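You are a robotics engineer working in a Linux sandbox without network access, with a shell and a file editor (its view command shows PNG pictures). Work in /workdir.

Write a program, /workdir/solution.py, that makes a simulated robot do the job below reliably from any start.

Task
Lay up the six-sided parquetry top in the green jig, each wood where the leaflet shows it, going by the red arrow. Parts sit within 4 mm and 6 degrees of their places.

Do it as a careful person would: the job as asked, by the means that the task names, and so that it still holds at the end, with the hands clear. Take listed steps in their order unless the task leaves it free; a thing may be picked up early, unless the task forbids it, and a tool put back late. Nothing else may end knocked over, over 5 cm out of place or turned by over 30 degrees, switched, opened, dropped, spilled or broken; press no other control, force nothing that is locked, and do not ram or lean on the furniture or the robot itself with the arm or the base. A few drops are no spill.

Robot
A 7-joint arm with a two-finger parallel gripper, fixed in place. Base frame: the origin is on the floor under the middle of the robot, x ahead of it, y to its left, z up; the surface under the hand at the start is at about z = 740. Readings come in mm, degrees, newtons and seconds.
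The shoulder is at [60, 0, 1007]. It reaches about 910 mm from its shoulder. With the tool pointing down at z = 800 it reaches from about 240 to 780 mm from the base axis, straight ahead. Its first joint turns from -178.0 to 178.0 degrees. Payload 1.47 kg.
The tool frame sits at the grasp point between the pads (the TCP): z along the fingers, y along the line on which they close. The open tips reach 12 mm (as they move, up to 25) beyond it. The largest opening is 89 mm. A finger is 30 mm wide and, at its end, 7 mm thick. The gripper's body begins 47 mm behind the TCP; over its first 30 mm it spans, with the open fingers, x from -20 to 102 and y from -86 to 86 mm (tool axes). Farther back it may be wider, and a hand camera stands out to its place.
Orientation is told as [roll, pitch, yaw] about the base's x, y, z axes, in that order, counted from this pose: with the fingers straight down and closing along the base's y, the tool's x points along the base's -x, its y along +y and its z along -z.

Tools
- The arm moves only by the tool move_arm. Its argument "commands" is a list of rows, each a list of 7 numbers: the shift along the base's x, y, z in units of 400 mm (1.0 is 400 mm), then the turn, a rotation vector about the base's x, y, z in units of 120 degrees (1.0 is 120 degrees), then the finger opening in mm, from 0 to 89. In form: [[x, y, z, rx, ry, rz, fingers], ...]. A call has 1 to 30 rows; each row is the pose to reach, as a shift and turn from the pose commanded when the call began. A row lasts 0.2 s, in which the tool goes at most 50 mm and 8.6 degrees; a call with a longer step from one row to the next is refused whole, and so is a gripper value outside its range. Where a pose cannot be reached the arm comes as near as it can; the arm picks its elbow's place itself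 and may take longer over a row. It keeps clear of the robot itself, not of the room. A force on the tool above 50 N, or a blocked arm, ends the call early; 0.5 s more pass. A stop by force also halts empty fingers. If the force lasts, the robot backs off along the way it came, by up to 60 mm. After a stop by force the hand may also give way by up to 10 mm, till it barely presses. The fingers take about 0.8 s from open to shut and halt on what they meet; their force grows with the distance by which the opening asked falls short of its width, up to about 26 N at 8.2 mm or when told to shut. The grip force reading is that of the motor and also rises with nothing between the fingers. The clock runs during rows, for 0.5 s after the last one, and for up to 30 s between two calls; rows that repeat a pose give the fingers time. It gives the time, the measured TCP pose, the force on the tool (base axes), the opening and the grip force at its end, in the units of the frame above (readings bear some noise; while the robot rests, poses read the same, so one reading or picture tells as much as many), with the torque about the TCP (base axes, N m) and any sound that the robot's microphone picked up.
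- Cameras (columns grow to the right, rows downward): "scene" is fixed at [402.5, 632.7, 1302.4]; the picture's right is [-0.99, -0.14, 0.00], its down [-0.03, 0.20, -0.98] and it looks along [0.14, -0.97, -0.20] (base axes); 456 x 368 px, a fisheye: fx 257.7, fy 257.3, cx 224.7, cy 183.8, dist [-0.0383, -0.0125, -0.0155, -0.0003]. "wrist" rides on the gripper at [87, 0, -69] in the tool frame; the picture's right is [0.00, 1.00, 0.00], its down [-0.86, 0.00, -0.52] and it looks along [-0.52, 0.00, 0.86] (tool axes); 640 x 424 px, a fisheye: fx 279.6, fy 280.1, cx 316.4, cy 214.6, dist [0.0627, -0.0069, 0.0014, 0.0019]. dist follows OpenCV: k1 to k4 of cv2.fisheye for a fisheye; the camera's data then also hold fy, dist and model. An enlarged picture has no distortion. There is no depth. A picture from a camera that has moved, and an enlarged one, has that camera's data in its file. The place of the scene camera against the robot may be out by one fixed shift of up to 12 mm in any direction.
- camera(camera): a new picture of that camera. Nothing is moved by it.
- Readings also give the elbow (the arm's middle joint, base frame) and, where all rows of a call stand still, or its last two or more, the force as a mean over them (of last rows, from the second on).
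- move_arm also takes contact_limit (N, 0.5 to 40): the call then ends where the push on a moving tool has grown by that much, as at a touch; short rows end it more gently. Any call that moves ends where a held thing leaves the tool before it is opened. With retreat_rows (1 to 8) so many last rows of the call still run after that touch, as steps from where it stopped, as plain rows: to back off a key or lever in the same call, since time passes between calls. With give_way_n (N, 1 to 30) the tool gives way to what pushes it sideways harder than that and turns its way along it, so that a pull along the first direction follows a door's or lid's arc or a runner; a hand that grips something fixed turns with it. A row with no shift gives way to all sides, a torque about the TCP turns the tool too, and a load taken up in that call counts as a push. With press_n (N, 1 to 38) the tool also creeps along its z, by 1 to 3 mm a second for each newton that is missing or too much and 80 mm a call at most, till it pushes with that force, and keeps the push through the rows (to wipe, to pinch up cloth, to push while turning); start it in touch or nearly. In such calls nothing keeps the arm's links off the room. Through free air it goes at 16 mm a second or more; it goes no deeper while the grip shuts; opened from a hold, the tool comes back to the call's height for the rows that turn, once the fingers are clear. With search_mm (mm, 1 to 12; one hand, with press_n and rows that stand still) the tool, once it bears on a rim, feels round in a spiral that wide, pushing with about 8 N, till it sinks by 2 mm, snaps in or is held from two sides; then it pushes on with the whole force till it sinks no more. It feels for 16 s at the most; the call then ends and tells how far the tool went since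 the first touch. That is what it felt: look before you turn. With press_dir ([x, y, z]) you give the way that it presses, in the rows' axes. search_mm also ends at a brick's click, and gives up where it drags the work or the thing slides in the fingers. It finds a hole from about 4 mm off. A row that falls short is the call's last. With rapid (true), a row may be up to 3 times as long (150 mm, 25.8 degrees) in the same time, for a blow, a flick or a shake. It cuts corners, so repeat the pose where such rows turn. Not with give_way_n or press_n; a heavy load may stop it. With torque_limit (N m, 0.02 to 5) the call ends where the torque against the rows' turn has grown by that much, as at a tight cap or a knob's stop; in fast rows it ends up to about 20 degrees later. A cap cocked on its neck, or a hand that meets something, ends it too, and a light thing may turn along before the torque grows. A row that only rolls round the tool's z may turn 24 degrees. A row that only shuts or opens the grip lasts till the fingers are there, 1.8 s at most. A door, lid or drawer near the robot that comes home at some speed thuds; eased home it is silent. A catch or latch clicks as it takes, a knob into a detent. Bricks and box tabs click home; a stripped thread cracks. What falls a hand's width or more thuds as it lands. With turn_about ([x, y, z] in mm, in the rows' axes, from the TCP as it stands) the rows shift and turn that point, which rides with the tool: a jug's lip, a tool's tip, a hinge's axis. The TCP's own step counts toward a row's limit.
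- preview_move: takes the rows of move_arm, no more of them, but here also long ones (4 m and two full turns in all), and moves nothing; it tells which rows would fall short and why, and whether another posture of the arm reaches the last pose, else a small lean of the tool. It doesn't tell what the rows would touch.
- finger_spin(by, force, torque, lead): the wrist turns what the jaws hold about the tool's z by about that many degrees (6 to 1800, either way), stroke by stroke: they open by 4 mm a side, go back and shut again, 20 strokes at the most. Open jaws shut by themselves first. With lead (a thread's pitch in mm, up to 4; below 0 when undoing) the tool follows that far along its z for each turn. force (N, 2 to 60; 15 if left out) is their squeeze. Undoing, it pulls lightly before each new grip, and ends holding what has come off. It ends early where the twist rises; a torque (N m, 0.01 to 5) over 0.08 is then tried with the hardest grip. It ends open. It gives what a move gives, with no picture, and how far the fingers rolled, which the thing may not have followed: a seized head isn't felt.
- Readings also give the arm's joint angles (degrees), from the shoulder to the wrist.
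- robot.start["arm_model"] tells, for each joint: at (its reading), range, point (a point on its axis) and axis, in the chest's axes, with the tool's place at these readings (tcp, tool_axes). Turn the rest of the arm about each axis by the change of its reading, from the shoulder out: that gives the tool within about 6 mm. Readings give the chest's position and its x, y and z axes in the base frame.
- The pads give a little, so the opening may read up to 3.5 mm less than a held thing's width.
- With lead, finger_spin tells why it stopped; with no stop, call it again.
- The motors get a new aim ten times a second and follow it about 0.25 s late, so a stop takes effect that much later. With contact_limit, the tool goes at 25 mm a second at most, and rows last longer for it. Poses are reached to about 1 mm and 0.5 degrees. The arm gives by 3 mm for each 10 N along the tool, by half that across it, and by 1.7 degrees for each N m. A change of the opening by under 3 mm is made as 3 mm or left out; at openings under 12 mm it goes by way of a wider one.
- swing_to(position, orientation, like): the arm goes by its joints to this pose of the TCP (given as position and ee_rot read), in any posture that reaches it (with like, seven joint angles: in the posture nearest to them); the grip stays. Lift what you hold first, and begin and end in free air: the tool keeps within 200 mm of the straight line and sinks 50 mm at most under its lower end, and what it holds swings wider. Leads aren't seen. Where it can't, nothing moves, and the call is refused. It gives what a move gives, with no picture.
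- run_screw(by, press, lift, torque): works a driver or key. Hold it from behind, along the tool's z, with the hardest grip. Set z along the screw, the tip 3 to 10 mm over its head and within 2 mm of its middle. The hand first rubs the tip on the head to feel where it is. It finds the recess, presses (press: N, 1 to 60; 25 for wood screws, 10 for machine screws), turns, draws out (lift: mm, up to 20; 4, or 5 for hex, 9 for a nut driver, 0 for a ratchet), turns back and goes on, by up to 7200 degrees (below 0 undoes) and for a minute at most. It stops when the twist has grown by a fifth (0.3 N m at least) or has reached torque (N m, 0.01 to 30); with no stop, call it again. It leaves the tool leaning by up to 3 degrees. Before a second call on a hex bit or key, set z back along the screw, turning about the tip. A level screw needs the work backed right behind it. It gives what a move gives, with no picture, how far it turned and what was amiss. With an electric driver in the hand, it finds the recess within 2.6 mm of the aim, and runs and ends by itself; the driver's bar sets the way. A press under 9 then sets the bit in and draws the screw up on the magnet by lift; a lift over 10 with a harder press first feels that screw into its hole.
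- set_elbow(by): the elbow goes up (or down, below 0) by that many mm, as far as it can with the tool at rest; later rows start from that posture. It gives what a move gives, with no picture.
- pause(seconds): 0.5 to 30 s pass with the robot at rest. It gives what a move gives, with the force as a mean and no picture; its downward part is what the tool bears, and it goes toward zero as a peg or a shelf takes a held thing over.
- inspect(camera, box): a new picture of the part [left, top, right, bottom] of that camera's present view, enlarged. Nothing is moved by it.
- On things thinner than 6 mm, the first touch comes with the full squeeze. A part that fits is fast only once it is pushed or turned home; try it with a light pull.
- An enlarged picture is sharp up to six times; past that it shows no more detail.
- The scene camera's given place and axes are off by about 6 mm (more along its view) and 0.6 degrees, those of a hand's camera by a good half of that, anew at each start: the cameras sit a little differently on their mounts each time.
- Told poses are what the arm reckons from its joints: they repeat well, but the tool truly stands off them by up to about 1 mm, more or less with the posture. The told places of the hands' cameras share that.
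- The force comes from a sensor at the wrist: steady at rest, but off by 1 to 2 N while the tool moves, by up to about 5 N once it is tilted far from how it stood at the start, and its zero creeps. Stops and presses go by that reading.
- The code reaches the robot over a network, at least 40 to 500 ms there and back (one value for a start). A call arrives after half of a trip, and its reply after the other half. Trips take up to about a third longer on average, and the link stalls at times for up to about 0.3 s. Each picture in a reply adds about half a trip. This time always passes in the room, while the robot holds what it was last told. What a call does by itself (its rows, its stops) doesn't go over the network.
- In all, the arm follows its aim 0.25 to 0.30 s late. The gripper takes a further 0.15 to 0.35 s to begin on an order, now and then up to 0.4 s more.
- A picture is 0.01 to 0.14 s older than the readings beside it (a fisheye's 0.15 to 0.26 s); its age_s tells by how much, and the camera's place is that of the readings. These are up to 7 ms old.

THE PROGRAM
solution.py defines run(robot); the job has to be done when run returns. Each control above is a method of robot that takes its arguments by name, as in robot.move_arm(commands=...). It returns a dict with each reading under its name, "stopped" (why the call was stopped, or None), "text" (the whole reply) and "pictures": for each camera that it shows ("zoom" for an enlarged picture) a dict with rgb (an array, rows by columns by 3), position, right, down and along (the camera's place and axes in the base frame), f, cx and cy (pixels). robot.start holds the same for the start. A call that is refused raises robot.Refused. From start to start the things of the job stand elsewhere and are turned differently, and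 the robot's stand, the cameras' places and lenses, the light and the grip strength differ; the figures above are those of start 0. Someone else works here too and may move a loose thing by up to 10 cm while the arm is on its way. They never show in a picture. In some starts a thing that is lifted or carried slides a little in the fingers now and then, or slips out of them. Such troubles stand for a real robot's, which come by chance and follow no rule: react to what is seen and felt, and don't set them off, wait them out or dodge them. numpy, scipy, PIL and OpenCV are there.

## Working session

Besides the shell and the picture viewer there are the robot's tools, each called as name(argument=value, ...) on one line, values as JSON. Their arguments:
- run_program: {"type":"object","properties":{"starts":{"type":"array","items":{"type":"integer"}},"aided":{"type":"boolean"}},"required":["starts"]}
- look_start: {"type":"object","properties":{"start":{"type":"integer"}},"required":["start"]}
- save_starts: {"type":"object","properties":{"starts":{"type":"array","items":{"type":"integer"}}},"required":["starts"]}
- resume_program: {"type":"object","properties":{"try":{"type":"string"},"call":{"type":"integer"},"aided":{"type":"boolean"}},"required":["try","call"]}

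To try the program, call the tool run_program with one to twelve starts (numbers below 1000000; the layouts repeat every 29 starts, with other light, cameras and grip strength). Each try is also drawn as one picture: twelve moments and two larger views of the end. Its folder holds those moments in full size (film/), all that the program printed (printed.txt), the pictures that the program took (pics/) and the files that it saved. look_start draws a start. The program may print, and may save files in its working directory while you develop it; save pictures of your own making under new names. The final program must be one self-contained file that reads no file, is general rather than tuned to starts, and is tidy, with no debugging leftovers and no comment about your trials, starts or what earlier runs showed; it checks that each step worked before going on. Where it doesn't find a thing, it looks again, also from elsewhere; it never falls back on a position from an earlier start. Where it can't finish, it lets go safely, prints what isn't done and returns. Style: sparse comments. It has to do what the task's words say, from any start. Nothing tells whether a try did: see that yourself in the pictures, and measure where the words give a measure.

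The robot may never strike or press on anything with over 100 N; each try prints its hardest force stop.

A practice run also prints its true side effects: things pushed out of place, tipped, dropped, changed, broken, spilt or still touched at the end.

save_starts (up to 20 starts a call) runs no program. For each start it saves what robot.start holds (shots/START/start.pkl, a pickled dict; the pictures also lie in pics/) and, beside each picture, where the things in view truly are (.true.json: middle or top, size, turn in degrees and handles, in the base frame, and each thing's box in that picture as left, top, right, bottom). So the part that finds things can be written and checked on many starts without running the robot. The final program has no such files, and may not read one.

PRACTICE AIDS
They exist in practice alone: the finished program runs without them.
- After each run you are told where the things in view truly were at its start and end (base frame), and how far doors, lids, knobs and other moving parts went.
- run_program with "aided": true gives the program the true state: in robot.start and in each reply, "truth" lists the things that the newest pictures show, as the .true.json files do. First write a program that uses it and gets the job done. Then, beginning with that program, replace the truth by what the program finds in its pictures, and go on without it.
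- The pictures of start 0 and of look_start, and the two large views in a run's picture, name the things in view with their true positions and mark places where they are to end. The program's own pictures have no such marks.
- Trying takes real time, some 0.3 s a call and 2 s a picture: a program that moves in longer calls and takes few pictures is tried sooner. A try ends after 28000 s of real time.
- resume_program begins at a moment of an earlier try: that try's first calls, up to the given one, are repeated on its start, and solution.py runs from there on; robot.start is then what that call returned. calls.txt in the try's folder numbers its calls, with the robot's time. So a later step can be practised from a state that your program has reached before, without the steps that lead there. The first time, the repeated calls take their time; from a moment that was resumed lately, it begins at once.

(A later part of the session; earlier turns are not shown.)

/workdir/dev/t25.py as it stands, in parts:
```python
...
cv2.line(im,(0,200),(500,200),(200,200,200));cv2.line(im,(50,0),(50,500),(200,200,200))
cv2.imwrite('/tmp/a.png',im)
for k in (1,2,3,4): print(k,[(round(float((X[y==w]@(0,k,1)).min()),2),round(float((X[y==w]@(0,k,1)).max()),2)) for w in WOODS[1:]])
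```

run_program(starts=[2900,2901,2902,2903,2904,2905,2906,2907,2908,2909,2910,2911])

```text
start 2900: the program ran to its end; ended at 895 s after 468 calls; force stops 0; side effects: none; picture: runs/018_start2900/film.png
truly, at the start (base frame, mm): mitred border strip middle [666.0, 170.0, 750.0], turned 107.0 degrees; mitred border strip middle [736.0, 392.0, 750.0], turned 46.0 degrees; mitred border strip middle [573.0, 515.0, 750.0], turned 43.0 degrees; mitred border strip middle [562.0, -135.0, 750.0], turned 13.0 degrees; mitred border strip middle [674.0, -24.0, 750.0], turned 89.0 degrees; mitred border strip middle [616.0, -368.0, 750.0], turned -149.0 degrees; maple lozenge middle [403.0, 273.0, 750.0], turned 171.0 degrees; maple lozenge middle [301.0, 215.0, 750.0], turned -45.0 degrees; maple lozenge middle [481.0, -402.0, 750.0], turned 13.0 degrees; maple lozenge middle [579.0, 240.0, 750.0], turned -169.0 degrees; cherry lozenge middle [458.0, -282.0, 750.0], turned 26.0 degrees; cherry lozenge middle [321.0, -376.0, 750.0], turned -18.0 degrees; cherry lozenge middle [333.0, -236.0, 750.0], turned 89.0 degrees; cherry lozenge middle [468.0, 198.0, 750.0], turned -3.0 degrees; walnut lozenge middle [531.0, 384.0, 750.0], turned 99.0 degrees; walnut lozenge middle [644.0, -208.0, 750.0], turned -179.0 degrees
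truly, at the end (base frame, mm): mitred border strip middle [398.0, 95.0, 759.0], turned -120.0 degrees; mitred border strip middle [552.0, 6.0, 759.0], turned 60.0 degrees; mitred border strip middle [475.0, -39.0, 759.0], turned 0.0 degrees; mitred border strip middle [398.0, 5.0, 759.0], turned -60.0 degrees; mitred border strip middle [476.0, 140.0, 759.0], turned -180.0 degrees; mitred border strip middle [553.0, 94.0, 759.0], turned 120.0 degrees; maple lozenge middle [475.0, 90.0, 759.0], turned -90.0 degrees; maple lozenge middle [476.0, 11.0, 759.0], turned -90.0 degrees; maple lozenge middle [407.0, 51.0, 759.0], turned 90.0 degrees; maple lozenge middle [543.0, 50.0, 759.0], turned 90.0 degrees; cherry lozenge middle [440.0, 30.0, 759.0], turned 30.0 degrees; cherry lozenge middle [510.0, 70.0, 759.0], turned 30.0 degrees; cherry lozenge middle [510.0, -8.0, 759.0], turned -150.0 degrees; cherry lozenge middle [441.0, 108.0, 759.0], turned 31.0 degrees; walnut lozenge middle [509.0, 109.0, 759.0], turned -30.0 degrees; walnut lozenge middle [443.0, 69.0, 759.0], turned 150.0 degrees

start 2901: the program ran to its end; ended at 659 s after 437 calls; force stops 0; side effects: none; picture: runs/018_start2901/film.png
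truly, at the start (base frame, mm): mitred border strip middle [664.0, 164.0, 750.0], turned 81.0 degrees; mitred border strip middle [659.0, 323.0, 750.0], turned -20.0 degrees; mitred border strip middle [522.0, 322.0, 750.0], turned 135.0 degrees; mitred border strip middle [559.0, -174.0, 750.0], turned -35.0 degrees; mitred border strip middle [656.0, -159.0, 750.0], turned 73.0 degrees; mitred border strip middle [748.0, -247.0, 750.0], turned -130.0 degrees; maple lozenge middle [326.0, 495.0, 750.0], turned -170.0 degrees; maple lozenge middle [519.0, 449.0, 750.0], turned -13.0 degrees; maple lozenge middle [549.0, -306.0, 750.0], turned 65.0 degrees; maple lozenge middle [640.0, 426.0, 750.0], turned 69.0 degrees; cherry lozenge middle [545.0, -433.0, 750.0], turned 156.0 degrees; cherry lozenge middle [335.0, -166.0, 750.0], turned 62.0 degrees; cherry lozenge middle [411.0, -381.0, 750.0], turned 18.0 degrees; cherry lozenge middle [385.0, 214.0, 750.0], turned -116.0 degrees; walnut lozenge middle [376.0, 329.0, 750.0], turned -160.0 degrees; walnut lozenge middle [657.0, 31.0, 750.0], turned 82.0 degrees
truly, at the end (base frame, mm): mitred border strip middle [475.0, -39.0, 759.0], turned 0.0 degrees; mitred border strip middle [552.0, 6.0, 759.0], turned 60.0 degrees; mitred border strip middle [552.0, 95.0, 759.0], turned 120.0 degrees; mitred border strip middle [398.0, 6.0, 759.0], turned -60.0 degrees; mitred border strip middle [475.0, 140.0, 759.0], turned -180.0 degrees; mitred border strip middle [397.0, 95.0, 759.0], turned -120.0 degrees; maple lozenge middle [474.0, 89.0, 759.0], turned 90.0 degrees; maple lozenge middle [407.0, 51.0, 759.0], turned -90.0 degrees; maple lozenge middle [475.0, 12.0, 759.0], turned 90.0 degrees; maple lozenge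 middle [543.0, 51.0, 759.0], turned 90.0 degrees; cherry lozenge middle [509.0, -9.0, 759.0], turned -151.0 degrees; cherry lozenge middle [441.0, 109.0, 759.0], turned -150.0 degrees; cherry lozenge middle [442.0, 31.0, 759.0], turned 29.0 degrees; cherry lozenge middle [508.0, 69.0, 759.0], turned -150.0 degrees; walnut lozenge middle [441.0, 70.0, 759.0], turned 150.0 degrees; walnut lozenge middle [509.0, 109.0, 759.0], turned 150.0 degrees

start 2902: the program ran to its end; ended at 837 s after 540 calls; force stops 0; side effects: none; picture: runs/018_start2902/film.png
truly, at the start (base frame, mm): mitred border strip middle [657.0, 294.0, 750.0], turned -137.0 degrees; mitred border strip middle [514.0, 184.0, 750.0], turned -6.0 degrees; mitred border strip middle [424.0, 417.0, 750.0], turned 91.0 degrees; mitred border strip middle [510.0, -255.0, 750.0], turned -102.0 degrees; mitred border strip middle [590.0, -498.0, 750.0], turned -7.0 degrees; mitred border strip middle [675.0, -393.0, 750.0], turned -177.0 degrees; maple lozenge middle [553.0, 116.0, 750.0], turned -178.0 degrees; maple lozenge middle [305.0, 140.0, 750.0], turned 114.0 degrees; maple lozenge middle [392.0, -248.0, 750.0], turned -179.0 degrees; maple lozenge middle [399.0, 162.0, 750.0], turned -119.0 degrees; cherry lozenge middle [603.0, -141.0, 750.0], turned 58.0 degrees; cherry lozenge middle [255.0, -98.0, 750.0], turned -120.0 degrees; cherry lozenge middle [286.0, -247.0, 750.0], turned -58.0 degrees; cherry lozenge middle [523.0, 398.0, 750.0], turned -141.0 degrees; walnut lozenge middle [212.0, 303.0, 750.0], turned -102.0 degrees; walnut lozenge middle [473.0, -371.0, 750.0], turned 179.0 degrees
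truly, at the end (base frame, mm): mitred border strip middle [502.0, -5.0, 759.0], turned 120.0 degrees; mitred border strip middle [348.0, -94.0, 759.0], turned -60.0 degrees; mitred border strip middle [502.0, -95.0, 759.0], turned 60.0 degrees; mitred border strip middle [424.0, -139.0, 759.0], turned 0.0 degrees; mitred border strip middle [348.0, -5.0, 759.0], turned -120.0 degrees; mitred border strip middle [425.0, 40.0, 759.0], turned -180.0 degrees; maple lozenge middle [358.0, -49.0, 759.0], turned 90.0 degrees; maple lozenge middle [425.0, -88.0, 759.0], turned 90.0 degrees; maple lozenge middle [493.0, -50.0, 759.0], turned 90.0 degrees; maple lozenge middle [425.0, -11.0, 759.0], turned 90.0 degrees; cherry lozenge middle [459.0, -31.0, 759.0], turned -150.0 degrees; cherry lozenge middle [391.0, 9.0, 759.0], turned 30.0 degrees; cherry lozenge middle [458.0, -109.0, 759.0], turned 30.0 degrees; cherry lozenge middle [391.0, -70.0, 759.0], turned -150.0 degrees; walnut lozenge middle [460.0, -70.0, 759.0], turned 150.0 degrees; walnut lozenge middle [392.0, -30.0, 759.0], turned 150.0 degrees

start 2903: the program ran to its end; ended at 783 s after 483 calls; force stops 0; side effects: none; picture: runs/018_start2903/film.png
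truly, at the start (base frame, mm): mitred border strip middle [680.0, 297.0, 750.0], turned -51.0 degrees; mitred border strip middle [599.0, 135.0, 750.0], turned -82.0 degrees; mitred border strip middle [547.0, 306.0, 750.0], turned 52.0 degrees; mitred border strip middle [659.0, -152.0, 750.0], turned 38.0 degrees; mitred border strip middle [709.0, -336.0, 750.0], turned -171.0 degrees; mitred border strip middle [649.0, -475.0, 750.0], turned -2.0 degrees; maple lozenge middle [371.0, 345.0, 750.0], turned -163.0 degrees; maple lozenge middle [675.0, 160.0, 750.0], turned 97.0 degrees; maple lozenge middle [315.0, -434.0, 750.0], turned -135.0 degrees; maple lozenge middle [363.0, 235.0, 750.0], turned -94.0 degrees; cherry lozenge middle [577.0, -347.0, 750.0], turned -129.0 degrees; cherry lozenge middle [321.0, -234.0, 750.0], turned 124.0 degrees; cherry lozenge middle [419.0, -468.0, 750.0], turned 130.0 degrees; cherry lozenge middle [454.0, 191.0, 750.0], turned -51.0 degrees; walnut lozenge middle [327.0, 112.0, 750.0], turned 148.0 degrees; walnut lozenge middle [654.0, -2.0, 750.0], turned 160.0 degrees
truly, at the end (base frame, mm): mitred border strip middle [552.0, -95.0, 759.0], turned 60.0 degrees; mitred border strip middle [553.0, -5.0, 759.0], turned 120.0 degrees; mitred border strip middle [398.0, -95.0, 759.0], turned -60.0 degrees; mitred border strip middle [475.0, -139.0, 759.0], turned 0.0 degrees; mitred border strip middle [475.0, 40.0, 759.0], turned -180.0 degrees; mitred border strip middle [398.0, -5.0, 759.0], turned -120.0 degrees; maple lozenge middle [475.0, -10.0, 759.0], turned 90.0 degrees; maple lozenge middle [407.0, -49.0, 759.0], turned 90.0 degrees; maple lozenge middle [543.0, -50.0, 759.0], turned -90.0 degrees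; maple lozenge middle [475.0, -89.0, 759.0], turned 90.0 degrees; cherry lozenge middle [441.0, 10.0, 759.0], turned -150.0 degrees; cherry lozenge middle [509.0, -109.0, 759.0], turned -150.0 degrees; cherry lozenge middle [441.0, -69.0, 759.0], turned -150.0 degrees; cherry lozenge middle [509.0, -31.0, 759.0], turned -150.0 degrees; walnut lozenge middle [510.0, -70.0, 759.0], turned 150.0 degrees; walnut lozenge middle [442.0, -29.0, 759.0], turned 150.0 degrees

start 2904: the program ran to its end; ended at 741 s after 475 calls; force stops 0; side effects: none; picture: runs/018_start2904/film.png
truly, at the start (base frame, mm): mitred border strip middle [811.0, 303.0, 750.0], turned 133.0 degrees; mitred border strip middle [670.0, 239.0, 750.0], turned 107.0 degrees; mitred border strip middle [675.0, 359.0, 750.0], turned -32.0 degrees; mitred border strip middle [569.0, -256.0, 750.0], turned -83.0 degrees; mitred border strip middle [639.0, -292.0, 750.0], turned -78.0 degrees; mitred border strip middle [548.0, -511.0, 750.0], turned 150.0 degrees; maple lozenge middle [513.0, 366.0, 750.0], turned -108.0 degrees; maple lozenge middle [474.0, 163.0, 750.0], turned -145.0 degrees; maple lozenge middle [354.0, -356.0, 750.0], turned 40.0 degrees; maple lozenge middle [654.0, 16.0, 750.0], turned -29.0 degrees; cherry lozenge middle [515.0, -400.0, 750.0], turned 116.0 degrees; cherry lozenge middle [297.0, -206.0, 750.0], turned 166.0 degrees; cherry lozenge middle [381.0, -222.0, 750.0], turned 91.0 degrees; cherry lozenge middle [421.0, 305.0, 750.0], turned -81.0 degrees; walnut lozenge middle [325.0, 178.0, 750.0], turned 143.0 degrees; walnut lozenge middle [471.0, -201.0, 750.0], turned -96.0 degrees
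truly, at the end (base frame, mm): mitred border strip middle [398.0, 45.0, 759.0], turned -120.0 degrees; mitred border strip middle [552.0, -45.0, 759.0], turned 60.0 degrees; mitred border strip middle [475.0, 89.0, 759.0], turned -180.0 degrees; mitred border strip middle [398.0, -45.0, 759.0], turned -60.0 degrees; mitred border strip middle [475.0, -89.0, 759.0], turned 0.0 degrees; mitred border strip middle [552.0, 45.0, 759.0], turned 120.0 degrees; maple lozenge middle [543.0, 0.0, 759.0], turned -90.0 degrees; maple lozenge middle [476.0, -38.0, 759.0], turned -90.0 degrees; maple lozenge middle [475.0, 39.0, 759.0], turned 90.0 degrees; maple lozenge middle [407.0, 0.0, 759.0], turned -90.0 degrees; cherry lozenge middle [441.0, 59.0, 759.0], turned -150.0 degrees; cherry lozenge middle [509.0, -58.0, 759.0], turned -150.0 degrees; cherry lozenge middle [509.0, 19.0, 759.0], turned -150.0 degrees; cherry lozenge middle [442.0, -19.0, 759.0], turned -150.0 degrees; walnut lozenge middle [509.0, -19.0, 759.0], turned 150.0 degrees; walnut lozenge middle [509.0, 59.0, 759.0], turned -30.0 degrees

start 2905: the program ran to its end; ended at 853 s after 471 calls; force stops 0; side effects: none; picture: runs/018_start2905/film.png
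truly, at the start (base frame, mm): mitred border strip middle [344.0, 502.0, 750.0], turned 120.0 degrees; mitred border strip middle [471.0, 589.0, 750.0], turned 145.0 degrees; mitred border strip middle [222.0, 616.0, 750.0], turned 117.0 degrees; mitred border strip middle [732.0, 315.0, 750.0], turned 133.0 degrees; mitred border strip middle [647.0, 327.0, 750.0], turned -45.0 degrees; mitred border strip middle [737.0, 101.0, 750.0], turned 143.0 degrees; maple lozenge middle [153.0, 467.0, 750.0], turned 88.0 degrees; maple lozenge middle [388.0, 722.0, 750.0], turned -55.0 degrees; maple lozenge middle [555.0, -32.0, 750.0], turned -68.0 degrees; maple lozenge middle [99.0, 585.0, 750.0], turned 94.0 degrees; cherry lozenge middle [707.0, 27.0, 750.0], turned 123.0 degrees; cherry lozenge middle [524.0, 161.0, 750.0], turned -150.0 degrees; cherry lozenge middle [649.0, -90.0, 750.0], turned 156.0 degrees; cherry lozenge middle [302.0, 182.0, 750.0], turned 171.0 degrees; walnut lozenge middle [218.0, 371.0, 750.0], turned 139.0 degrees; walnut lozenge middle [609.0, 101.0, 750.0], turned 87.0 degrees
truly, at the end (base frame, mm): mitred border strip middle [419.0, 214.0, 759.0], turned -15.0 degrees; mitred border strip middle [356.0, 278.0, 759.0], turned -75.0 degrees; mitred border strip middle [505.0, 237.0, 759.0], turned 45.0 degrees; mitred border strip middle [379.0, 364.0, 759.0], turned -135.0 degrees; mitred border strip middle [528.0, 324.0, 759.0], turned 105.0 degrees; mitred border strip middle [465.0, 387.0, 759.0], turned 165.0 degrees; maple lozenge middle [470.0, 274.0, 759.0], turned 135.0 degrees; maple lozenge middle [393.0, 253.0, 759.0], turned -46.0 degrees; maple lozenge middle [415.0, 328.0, 759.0], turned -45.0 degrees; maple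 lozenge middle [491.0, 349.0, 759.0], turned 135.0 degrees; cherry lozenge middle [376.0, 318.0, 759.0], turned -105.0 degrees; cherry lozenge middle [452.0, 338.0, 759.0], turned -105.0 degrees; cherry lozenge middle [432.0, 263.0, 759.0], turned -106.0 degrees; cherry lozenge middle [508.0, 283.0, 759.0], turned -106.0 degrees; walnut lozenge middle [480.0, 311.0, 759.0], turned -165.0 degrees; walnut lozenge middle [424.0, 366.0, 759.0], turned -165.0 degrees

start 2906: the program ran to its end; ended at 878 s after 488 calls; force stops 0; side effects: none; picture: runs/018_start2906/film.png
truly, at the start (base frame, mm): mitred border strip middle [154.0, 698.0, 750.0], turned -74.0 degrees; mitred border strip middle [379.0, 499.0, 750.0], turned 7.0 degrees; mitred border strip middle [343.0, 628.0, 750.0], turned -61.0 degrees; mitred border strip middle [698.0, 195.0, 750.0], turned 153.0 degrees; mitred border strip middle [555.0, 465.0, 750.0], turned -59.0 degrees; mitred border strip middle [843.0, 211.0, 750.0], turned -124.0 degrees; maple lozenge middle [272.0, 426.0, 750.0], turned -98.0 degrees; maple lozenge middle [326.0, 175.0, 750.0], turned -19.0 degrees; maple lozenge middle [467.0, 32.0, 750.0], turned 156.0 degrees; maple lozenge middle [108.0, 427.0, 750.0], turned -37.0 degrees; cherry lozenge middle [723.0, 67.0, 750.0], turned -39.0 degrees; cherry lozenge middle [585.0, -53.0, 750.0], turned 179.0 degrees; cherry lozenge middle [699.0, 299.0, 750.0], turned -41.0 degrees; cherry lozenge middle [178.0, 526.0, 750.0], turned -48.0 degrees; walnut lozenge middle [207.0, 313.0, 750.0], turned -91.0 degrees; walnut lozenge middle [631.0, 156.0, 750.0], turned -52.0 degrees
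truly, at the end (base frame, mm): mitred border strip middle [528.0, 324.0, 759.0], turned 105.0 degrees; mitred border strip middle [419.0, 214.0, 759.0], turned -15.0 degrees; mitred border strip middle [356.0, 277.0, 759.0], turned -75.0 degrees; mitred border strip middle [465.0, 387.0, 759.0], turned 165.0 degrees; mitred border strip middle [379.0, 364.0, 759.0], turned -135.0 degrees; mitred border strip middle [505.0, 237.0, 759.0], turned 45.0 degrees; maple lozenge middle [394.0, 253.0, 759.0], turned -45.0 degrees; maple lozenge middle [470.0, 273.0, 759.0], turned -45.0 degrees; maple lozenge middle [414.0, 328.0, 759.0], turned -45.0 degrees; maple lozenge middle [491.0, 348.0, 759.0], turned -45.0 degrees; cherry lozenge middle [452.0, 339.0, 759.0], turned 75.0 degrees; cherry lozenge middle [508.0, 283.0, 759.0], turned -106.0 degrees; cherry lozenge middle [376.0, 318.0, 759.0], turned 74.0 degrees; cherry lozenge middle [432.0, 263.0, 759.0], turned -106.0 degrees; walnut lozenge middle [480.0, 311.0, 759.0], turned -166.0 degrees; walnut lozenge middle [404.0, 290.0, 759.0], turned 15.0 degrees

start 2907: the program ran to its end; ended at 892 s after 562 calls; force stops 0; side effects: none; picture: runs/018_start2907/film.png
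truly, at the start (base frame, mm): mitred border strip middle [489.0, 531.0, 750.0], turned -24.0 degrees; mitred border strip middle [276.0, 571.0, 750.0], turned -138.0 degrees; mitred border strip middle [134.0, 704.0, 750.0], turned -121.0 degrees; mitred border strip middle [768.0, 8.0, 750.0], turned -33.0 degrees; mitred border strip middle [602.0, 415.0, 750.0], turned -29.0 degrees; mitred border strip middle [752.0, 235.0, 750.0], turned -155.0 degrees; maple lozenge middle [49.0, 566.0, 750.0], turned 5.0 degrees; maple lozenge middle [348.0, 496.0, 750.0], turned -170.0 degrees; maple lozenge middle [488.0, 6.0, 750.0], turned -1.0 degrees; maple lozenge middle [205.0, 659.0, 750.0], turned -167.0 degrees; cherry lozenge middle [629.0, 163.0, 750.0], turned -157.0 degrees; cherry lozenge middle [666.0, -39.0, 750.0], turned -25.0 degrees; cherry lozenge middle [577.0, 59.0, 750.0], turned -42.0 degrees; cherry lozenge middle [407.0, 762.0, 750.0], turned 58.0 degrees; walnut lozenge middle [209.0, 411.0, 750.0], turned -28.0 degrees; walnut lozenge middle [613.0, 289.0, 750.0], turned 126.0 degrees
truly, at the end (base frame, mm): mitred border strip middle [470.0, 273.0, 759.0], turned 45.0 degrees; mitred border strip middle [430.0, 422.0, 759.0], turned 165.0 degrees; mitred border strip middle [344.0, 399.0, 759.0], turned -135.0 degrees; mitred border strip middle [493.0, 359.0, 759.0], turned 105.0 degrees; mitred border strip middle [383.0, 250.0, 759.0], turned -15.0 degrees; mitred border strip middle [320.0, 313.0, 759.0], turned -75.0 degrees; maple lozenge middle [380.0, 364.0, 759.0], turned -44.0 degrees; maple lozenge middle [455.0, 384.0, 759.0], turned 135.0 degrees; maple lozenge middle [434.0, 308.0, 759.0], turned -45.0 degrees; maple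 lozenge middle [358.0, 289.0, 759.0], turned 135.0 degrees; cherry lozenge middle [417.0, 374.0, 759.0], turned -105.0 degrees; cherry lozenge middle [396.0, 298.0, 759.0], turned 76.0 degrees; cherry lozenge middle [472.0, 318.0, 759.0], turned 76.0 degrees; cherry lozenge middle [341.0, 354.0, 759.0], turned 75.0 degrees; walnut lozenge middle [424.0, 271.0, 759.0], turned 15.0 degrees; walnut lozenge middle [370.0, 327.0, 759.0], turned 16.0 degrees

start 2908: the program ran to its end; ended at 685 s after 450 calls; force stops 0; side effects: none; picture: runs/018_start2908/film.png
truly, at the start (base frame, mm): mitred border strip middle [339.0, 528.0, 750.0], turned -31.0 degrees; mitred border strip middle [418.0, 569.0, 750.0], turned -5.0 degrees; mitred border strip middle [54.0, 695.0, 750.0], turned 120.0 degrees; mitred border strip middle [747.0, 22.0, 750.0], turned 67.0 degrees; mitred border strip middle [662.0, 386.0, 750.0], turned -64.0 degrees; mitred border strip middle [620.0, 68.0, 750.0], turned -34.0 degrees; maple lozenge middle [157.0, 542.0, 750.0], turned -120.0 degrees; maple lozenge middle [523.0, 457.0, 750.0], turned -64.0 degrees; maple lozenge middle [564.0, -70.0, 750.0], turned -93.0 degrees; maple lozenge middle [240.0, 693.0, 750.0], turned -112.0 degrees; cherry lozenge middle [821.0, 170.0, 750.0], turned 33.0 degrees; cherry lozenge middle [690.0, 213.0, 750.0], turned -52.0 degrees; cherry lozenge middle [568.0, 244.0, 750.0], turned 135.0 degrees; cherry lozenge middle [255.0, 486.0, 750.0], turned -87.0 degrees; walnut lozenge middle [149.0, 323.0, 750.0], turned 11.0 degrees; walnut lozenge middle [764.0, 286.0, 750.0], turned -69.0 degrees
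truly, at the end (base frame, mm): mitred border strip middle [430.0, 422.0, 759.0], turned 165.0 degrees; mitred border strip middle [470.0, 273.0, 759.0], turned 45.0 degrees; mitred border strip middle [320.0, 313.0, 759.0], turned -75.0 degrees; mitred border strip middle [493.0, 359.0, 759.0], turned 105.0 degrees; mitred border strip middle [344.0, 400.0, 759.0], turned -135.0 degrees; mitred border strip middle [384.0, 250.0, 759.0], turned -15.0 degrees; maple lozenge middle [379.0, 364.0, 759.0], turned 135.0 degrees; maple lozenge middle [455.0, 384.0, 759.0], turned -45.0 degrees; maple lozenge middle [434.0, 308.0, 759.0], turned -45.0 degrees; maple lozenge middle [358.0, 287.0, 759.0], turned 135.0 degrees; cherry lozenge middle [341.0, 354.0, 759.0], turned 75.0 degrees; cherry lozenge middle [417.0, 373.0, 759.0], turned -105.0 degrees; cherry lozenge middle [397.0, 298.0, 759.0], turned -105.0 degrees; cherry lozenge middle [472.0, 318.0, 759.0], turned -104.0 degrees; walnut lozenge middle [444.0, 346.0, 759.0], turned 15.0 degrees; walnut lozenge middle [369.0, 326.0, 759.0], turned 14.0 degrees

start 2909: the program ran to its end; ended at 831 s after 472 calls; force stops 0; side effects: none; picture: runs/018_start2909/film.png
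truly, at the start (base frame, mm): mitred border strip middle [569.0, 147.0, 750.0], turned -96.0 degrees; mitred border strip middle [644.0, 110.0, 750.0], turned -98.0 degrees; mitred border strip middle [698.0, 145.0, 750.0], turned -88.0 degrees; mitred border strip middle [512.0, -413.0, 750.0], turned -92.0 degrees; mitred border strip middle [675.0, -148.0, 750.0], turned 126.0 degrees; mitred border strip middle [644.0, -306.0, 750.0], turned -22.0 degrees; maple lozenge middle [473.0, 324.0, 750.0], turned 178.0 degrees; maple lozenge middle [494.0, 127.0, 750.0], turned 121.0 degrees; maple lozenge middle [527.0, -253.0, 750.0], turned -162.0 degrees; maple lozenge middle [644.0, 248.0, 750.0], turned 7.0 degrees; cherry lozenge middle [596.0, -434.0, 750.0], turned 113.0 degrees; cherry lozenge middle [324.0, -510.0, 750.0], turned 143.0 degrees; cherry lozenge middle [332.0, -287.0, 750.0], turned 49.0 degrees; cherry lozenge middle [587.0, 391.0, 750.0], turned -139.0 degrees; walnut lozenge middle [368.0, 109.0, 750.0], turned -133.0 degrees; walnut lozenge middle [295.0, -130.0, 750.0], turned -108.0 degrees
truly, at the end (base frame, mm): mitred border strip middle [552.0, -5.0, 759.0], turned 120.0 degrees; mitred border strip middle [476.0, 40.0, 759.0], turned -180.0 degrees; mitred border strip middle [553.0, -94.0, 759.0], turned 60.0 degrees; mitred border strip middle [398.0, -95.0, 759.0], turned -60.0 degrees; mitred border strip middle [397.0, -6.0, 759.0], turned -120.0 degrees; mitred border strip middle [475.0, -139.0, 759.0], turned 0.0 degrees; maple lozenge middle [475.0, -10.0, 759.0], turned 90.0 degrees; maple lozenge middle [475.0, -88.0, 759.0], turned 90.0 degrees; maple lozenge middle [543.0, -49.0, 759.0], turned -90.0 degrees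; maple lozenge middle [407.0, -50.0, 759.0], turned 90.0 degrees; cherry lozenge middle [440.0, 8.0, 759.0], turned -150.0 degrees; cherry lozenge middle [509.0, -30.0, 759.0], turned -150.0 degrees; cherry lozenge middle [509.0, -109.0, 759.0], turned 31.0 degrees; cherry lozenge middle [442.0, -69.0, 759.0], turned -150.0 degrees; walnut lozenge middle [510.0, -69.0, 759.0], turned 150.0 degrees; walnut lozenge middle [509.0, 9.0, 759.0], turned -30.0 degrees

start 2910: the program ran to its end; ended at 1186 s after 636 calls; force stops 0; side effects: none; picture: runs/018_start2910/film.png
truly, at the start (base frame, mm): mitred border strip middle [626.0, -156.0, 750.0], turned -58.0 degrees; mitred border strip middle [572.0, 87.0, 750.0], turned 94.0 degrees; mitred border strip middle [608.0, 198.0, 750.0], turned 16.0 degrees; mitred border strip middle [556.0, -417.0, 750.0], turned 45.0 degrees; mitred border strip middle [602.0, -285.0, 750.0], turned 115.0 degrees; mitred border strip middle [319.0, -567.0, 750.0], turned -179.0 degrees; maple lozenge middle [330.0, 99.0, 750.0], turned 142.0 degrees; maple lozenge middle [616.0, 289.0, 750.0], turned -38.0 degrees; maple lozenge middle [336.0, -437.0, 750.0], turned -28.0 degrees; maple lozenge middle [476.0, 349.0, 750.0], turned -93.0 degrees; cherry lozenge middle [511.0, -526.0, 750.0], turned 108.0 degrees; cherry lozenge middle [249.0, -256.0, 750.0], turned -72.0 degrees; cherry lozenge middle [428.0, -430.0, 750.0], turned -74.0 degrees; cherry lozenge middle [481.0, 71.0, 750.0], turned 166.0 degrees; walnut lozenge middle [273.0, 217.0, 750.0], turned -12.0 degrees; walnut lozenge middle [498.0, -290.0, 750.0], turned -161.0 degrees
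truly, at the end (base frame, mm): mitred border strip middle [425.0, -189.0, 759.0], turned 0.0 degrees; mitred border strip middle [348.0, -55.0, 759.0], turned -120.0 degrees; mitred border strip middle [348.0, -145.0, 759.0], turned -60.0 degrees; mitred border strip middle [502.0, -145.0, 759.0], turned 60.0 degrees; mitred border strip middle [503.0, -55.0, 759.0], turned 120.0 degrees; mitred border strip middle [425.0, -10.0, 759.0], turned -180.0 degrees; maple lozenge middle [426.0, -139.0, 759.0], turned 90.0 degrees; maple lozenge middle [358.0, -99.0, 759.0], turned -90.0 degrees; maple lozenge middle [426.0, -61.0, 759.0], turned 90.0 degrees; maple lozenge middle [493.0, -100.0, 759.0], turned -90.0 degrees; cherry lozenge middle [392.0, -41.0, 759.0], turned -150.0 degrees; cherry lozenge middle [460.0, -82.0, 759.0], turned 30.0 degrees; cherry lozenge middle [460.0, -159.0, 759.0], turned 30.0 degrees; cherry lozenge middle [390.0, -119.0, 759.0], turned -150.0 degrees; walnut lozenge middle [460.0, -120.0, 759.0], turned -30.0 degrees; walnut lozenge middle [392.0, -80.0, 759.0], turned 150.0 degrees

start 2911: the program ran to its end; ended at 834 s after 475 calls; force stops 0; side effects: none; picture: runs/018_start2911/film.png
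truly, at the start (base frame, mm): mitred border strip middle [513.0, 230.0, 750.0], turned 68.0 degrees; mitred border strip middle [614.0, 122.0, 750.0], turned 113.0 degrees; mitred border strip middle [592.0, 439.0, 750.0], turned -150.0 degrees; mitred border strip middle [593.0, -190.0, 750.0], turned -140.0 degrees; mitred border strip middle [662.0, -267.0, 750.0], turned 1.0 degrees; mitred border strip middle [515.0, -328.0, 750.0], turned 23.0 degrees; maple lozenge middle [408.0, 316.0, 750.0], turned -98.0 degrees; maple lozenge middle [465.0, 439.0, 750.0], turned -167.0 degrees; maple lozenge middle [472.0, -200.0, 750.0], turned 155.0 degrees; maple lozenge middle [612.0, 269.0, 750.0], turned 35.0 degrees; cherry lozenge middle [268.0, -211.0, 750.0], turned 19.0 degrees; cherry lozenge middle [367.0, -310.0, 750.0], turned 37.0 degrees; cherry lozenge middle [362.0, -428.0, 750.0], turned 178.0 degrees; cherry lozenge middle [413.0, 154.0, 750.0], turned -144.0 degrees; walnut lozenge middle [270.0, 152.0, 750.0], turned 46.0 degrees; walnut lozenge middle [546.0, -440.0, 750.0], turned -31.0 degrees
truly, at the end (base frame, mm): mitred border strip middle [348.0, -45.0, 759.0], turned -60.0 degrees; mitred border strip middle [425.0, 89.0, 759.0], turned 180.0 degrees; mitred border strip middle [348.0, 45.0, 759.0], turned -120.0 degrees; mitred border strip middle [503.0, 44.0, 759.0], turned 120.0 degrees; mitred border strip middle [502.0, -45.0, 759.0], turned 60.0 degrees; mitred border strip middle [425.0, -89.0, 759.0], turned 0.0 degrees; maple lozenge middle [426.0, 39.0, 759.0], turned 90.0 degrees; maple lozenge middle [493.0, 0.0, 759.0], turned -90.0 degrees; maple lozenge middle [426.0, -38.0, 759.0], turned 90.0 degrees; maple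 lozenge middle [357.0, 1.0, 759.0], turned 90.0 degrees; cherry lozenge middle [459.0, -58.0, 759.0], turned 30.0 degrees; cherry lozenge middle [391.0, -19.0, 759.0], turned 30.0 degrees; cherry lozenge middle [391.0, 59.0, 759.0], turned -150.0 degrees; cherry lozenge middle [459.0, 20.0, 759.0], turned -150.0 degrees; walnut lozenge middle [459.0, -19.0, 759.0], turned -30.0 degrees; walnut lozenge middle [392.0, 20.0, 759.0], turned -30.0 degrees
```

```bash
cd /workdir && cp solution.py dev/final_v1.py && ls runs/018_start2900 runs/018_start2900/film; ls runs/018_start2900/pics | tail -6; ls runs/018_start2900/pics | wc -l; for d in runs/018_*; do echo "$d printed: [$(cat $d/printed.txt)]"; done; tail -5 runs/018_start2900/calls.txt | cut -c1-300; cat dev/fin.py; df -h /workdir | tail -1
```

```text
runs/018_start2900:
calls.txt
film
film.png
pics
printed.txt
solution.py

runs/018_start2900/film:
00_0s.png
01_40s.png
02_85s.png
03_108s.png
04_152s.png
05_216s.png
06_306s.png
07_424s.png
08_587s.png
09_690s.png
10_807s.png
11_895s.png
510_zoom.json
510_zoom.png
511_wrist.json
511_wrist.png
521_zoom.json
521_zoom.png
212
runs/018_start2900 printed: []
runs/018_start2901 printed: []
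runs/018_start2902 printed: []
runs/018_start2903 printed: []
runs/018_start2904 printed: []
runs/018_start2905 printed: []
runs/018_start2906 printed: []
runs/018_start2907 printed: []
runs/018_start2908 printed: []
runs/018_start2909 printed: []
runs/018_start2910 printed: []
runs/018_start2911 printed: []
464 888.5 s move_arm
465 891.1 s move_arm
466 892.5 s move_arm
467 894.2 s move_arm
468 894.7 s inspect
import glob,sys,re,numpy as np
for d in sorted(glob.glob('/workdir/runs/'+sys.argv[1]+'*')):
    L=[l for l in open(d+'/log.txt') if ' LAID ' in l]
    P=lambda l:(np.array([[float(x) for x in q.split(':')[0][1:].split(',')] for q in l.split()[2:]]),np.array([q[0]=='s' for q in l.split()[2:]]))
    a,s=P(L[-1])
    worst=max(abs(b[t,0]).max() for b,t in (P(l) for l in L if len(l.split())>2))
    print(d[-12:],len(a),'strip x',a[s,0].tolist(),'worst ever',worst,'maxloz %.1f'%np.hypot(a[~s,0],a[~s,1]).max(),'ang %.1f'%abs(a[:,2]).max())
/dev/vda        252G  8.7G   73G  11% /
```

View /workdir/runs/018_start2910/film.png

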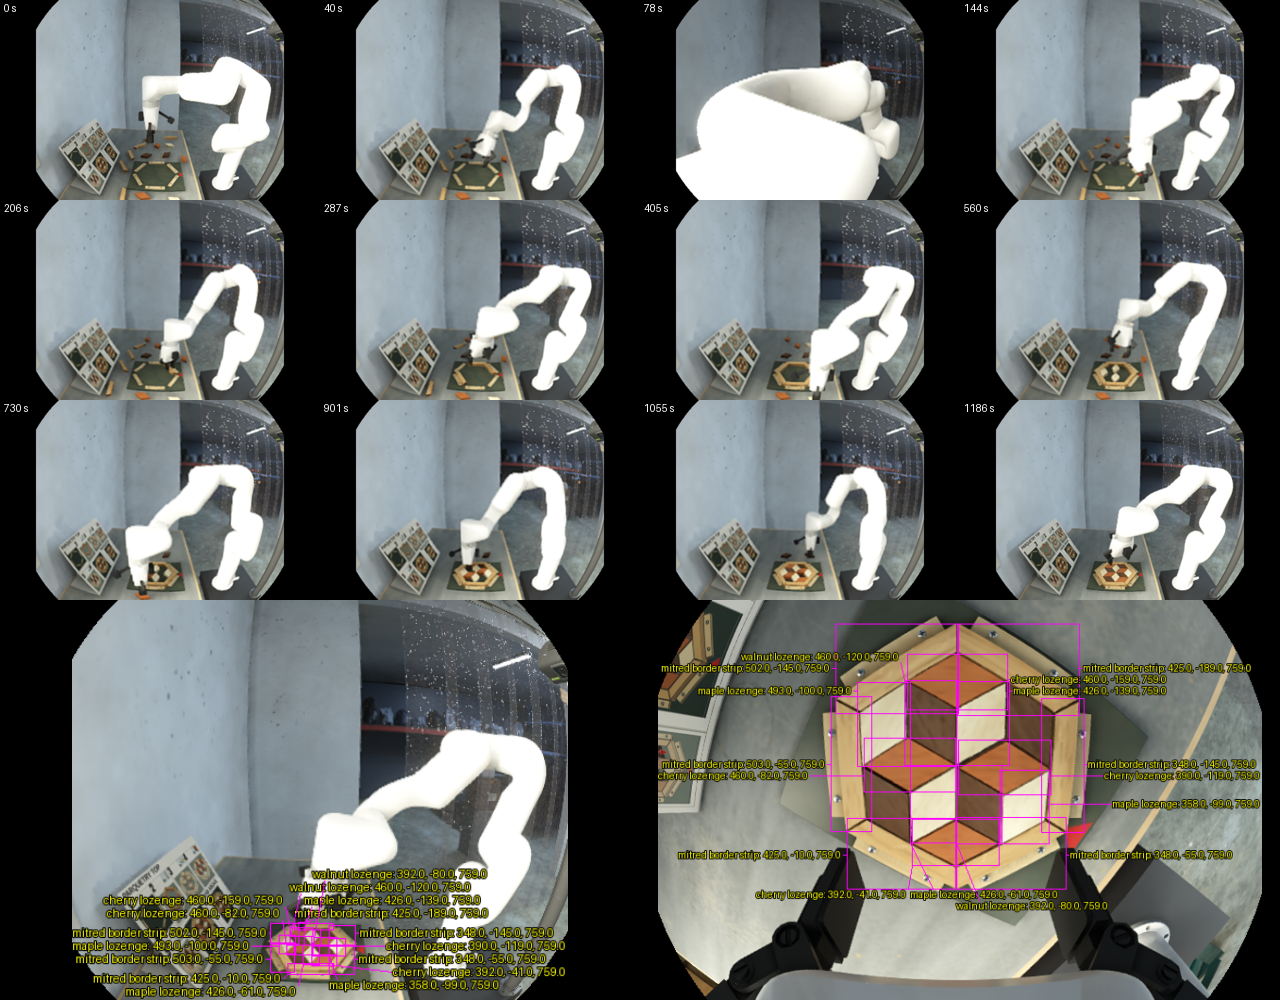

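```bash
cd /workdir && cat > dev/last.py <<'EOF'
import glob,sys,cv2,numpy as np,re
ims=[]
for d in sorted(glob.glob('/workdir/runs/'+sys.argv[1]+'*')):
    z=max(glob.glob(d+'/pics/*_zoom.png'),key=lambda p:int(re.search(r'(\d+)_zoom',p)[1]))
    im=cv2.imread(z); s=400/max(im.shape[:2]); im=cv2.resize(im,None,fx=s,fy=s,interpolation=cv2.INTER_AREA)
    c=np.zeros((400,400,3),np.uint8); c[:im.shape[0],:im.shape[1]]=im
    cv2.putText(c,d.split('start')[-1],(4,18),0,0.6,(0,255,255),2); ims.append(c)
while len(ims)%4: ims.append(np.zeros_like(ims[0]))
cv2.imwrite('/tmp/a.png',np.vstack([np.hstack(ims[i:i+4]) for i in range(0,len(ims),4)]))
EOF
python3 dev/last.py 018; for d in runs/018_*; do echo $d $(awk '{ $1="";$2="";$3=""; print}' $d/calls.txt | sort | uniq -c | tr -s ' ' | tr '\n' ';'); done
```

```text
runs/018_start2900 52 camera; 52 inspect; 362 move_arm; 2 swing_to;
runs/018_start2901 47 camera; 47 inspect; 337 move_arm; 2 set_elbow; 4 swing_to;
runs/018_start2902 59 camera; 62 inspect; 413 move_arm; 3 set_elbow; 3 swing_to;
runs/018_start2903 53 camera; 53 inspect; 372 move_arm; 2 set_elbow; 3 swing_to;
runs/018_start2904 52 camera; 52 inspect; 363 move_arm; 5 set_elbow; 3 swing_to;
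runs/018_start2905 53 camera; 47 inspect; 366 move_arm; 1 set_elbow; 4 swing_to;
runs/018_start2906 55 camera; 53 inspect; 378 move_arm; 1 set_elbow; 1 swing_to;
runs/018_start2907 67 camera; 61 inspect; 430 move_arm; 2 set_elbow; 2 swing_to;
runs/018_start2908 51 camera; 48 inspect; 349 move_arm; 1 set_elbow; 1 swing_to;
runs/018_start2909 51 camera; 53 inspect; 365 move_arm; 3 swing_to;
runs/018_start2910 74 camera; 74 inspect; 480 move_arm; 5 set_elbow; 3 swing_to;
runs/018_start2911 52 camera; 53 inspect; 364 move_arm; 3 set_elbow; 3 swing_to;
```

View /tmp/a.png

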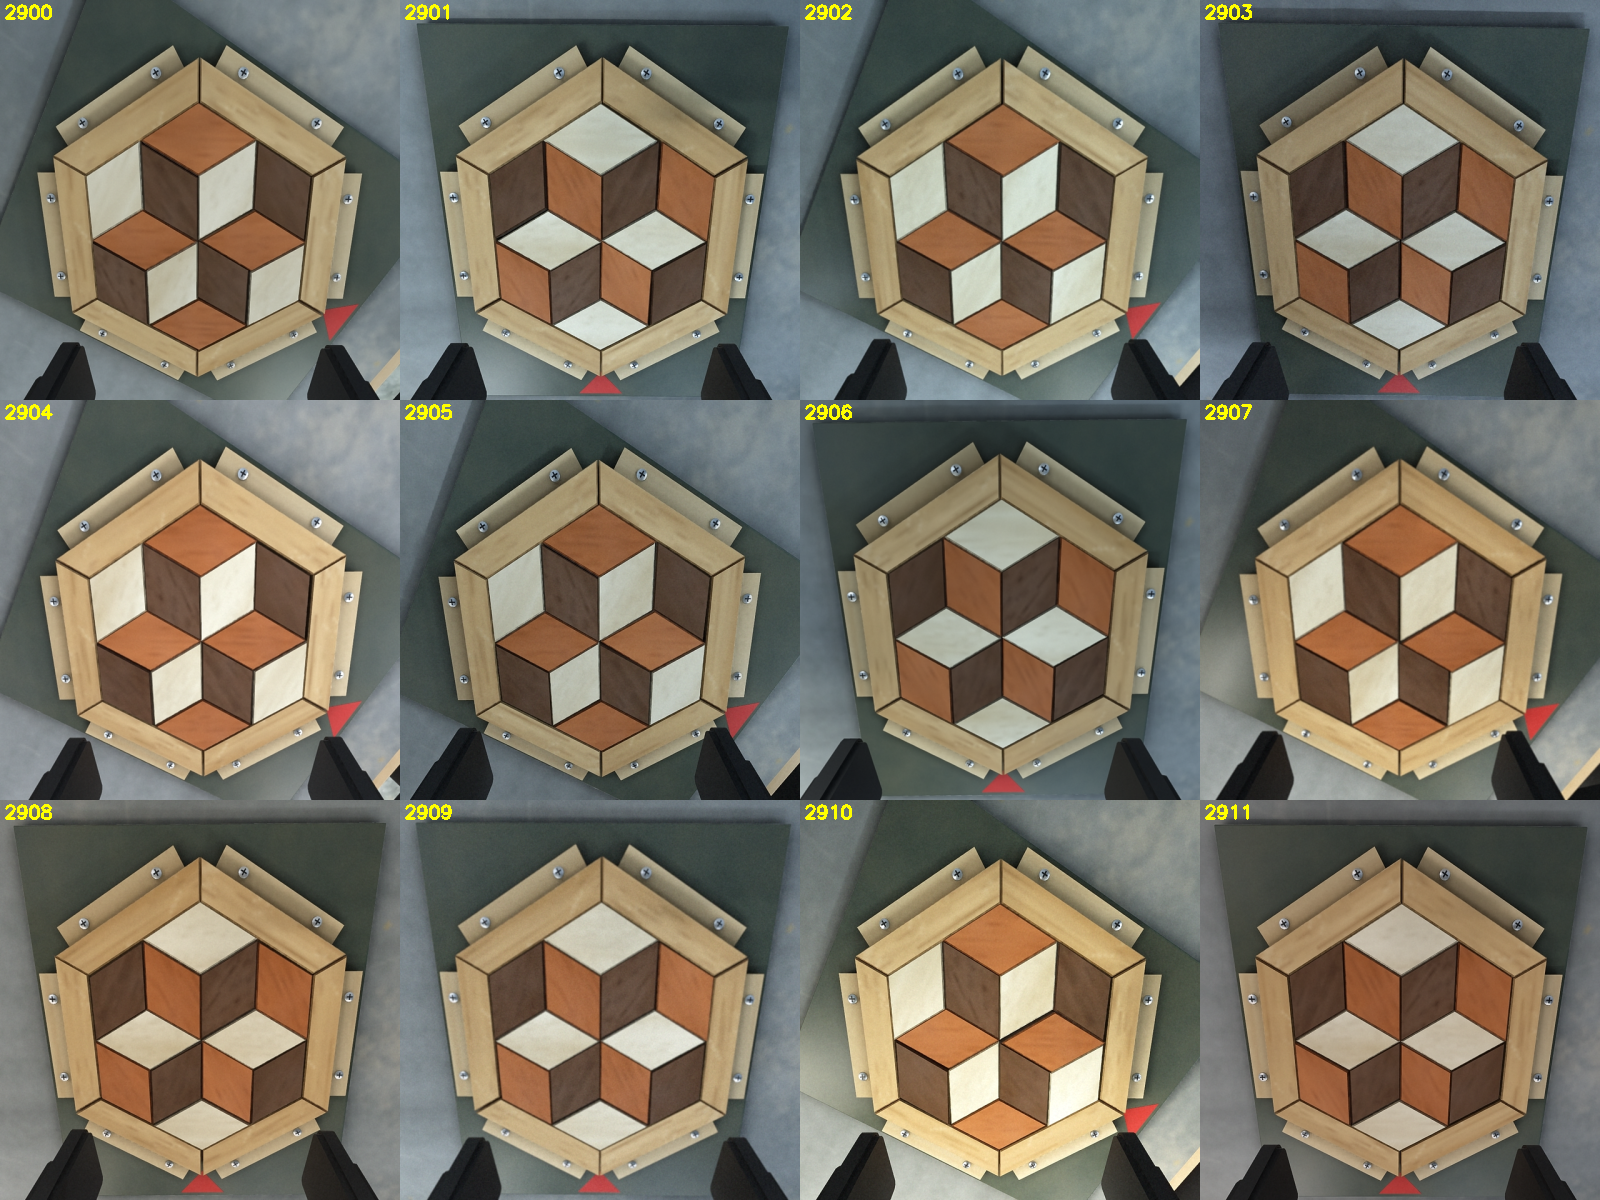

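```bash
cd /workdir && python3 - <<'EOF'
import glob,re,cv2,numpy as np
d='runs/018_start2909'
z=sorted(glob.glob(d+'/pics/*_zoom.png'),key=lambda p:int(re.search(r'(\d+)_zoom',p)[1]))
ims=[cv2.imread(z[8]),cv2.imread(z[-1])]
ims=[cv2.resize(i,None,fx=600/i.shape[0],fy=600/i.shape[0]) for i in ims]
ims[0]=ims[0][::-1,::-1]
cv2.imwrite('/tmp/b.png',np.hstack([i[:600] for i in ims]))
EOF
```

```text
(no output)
```

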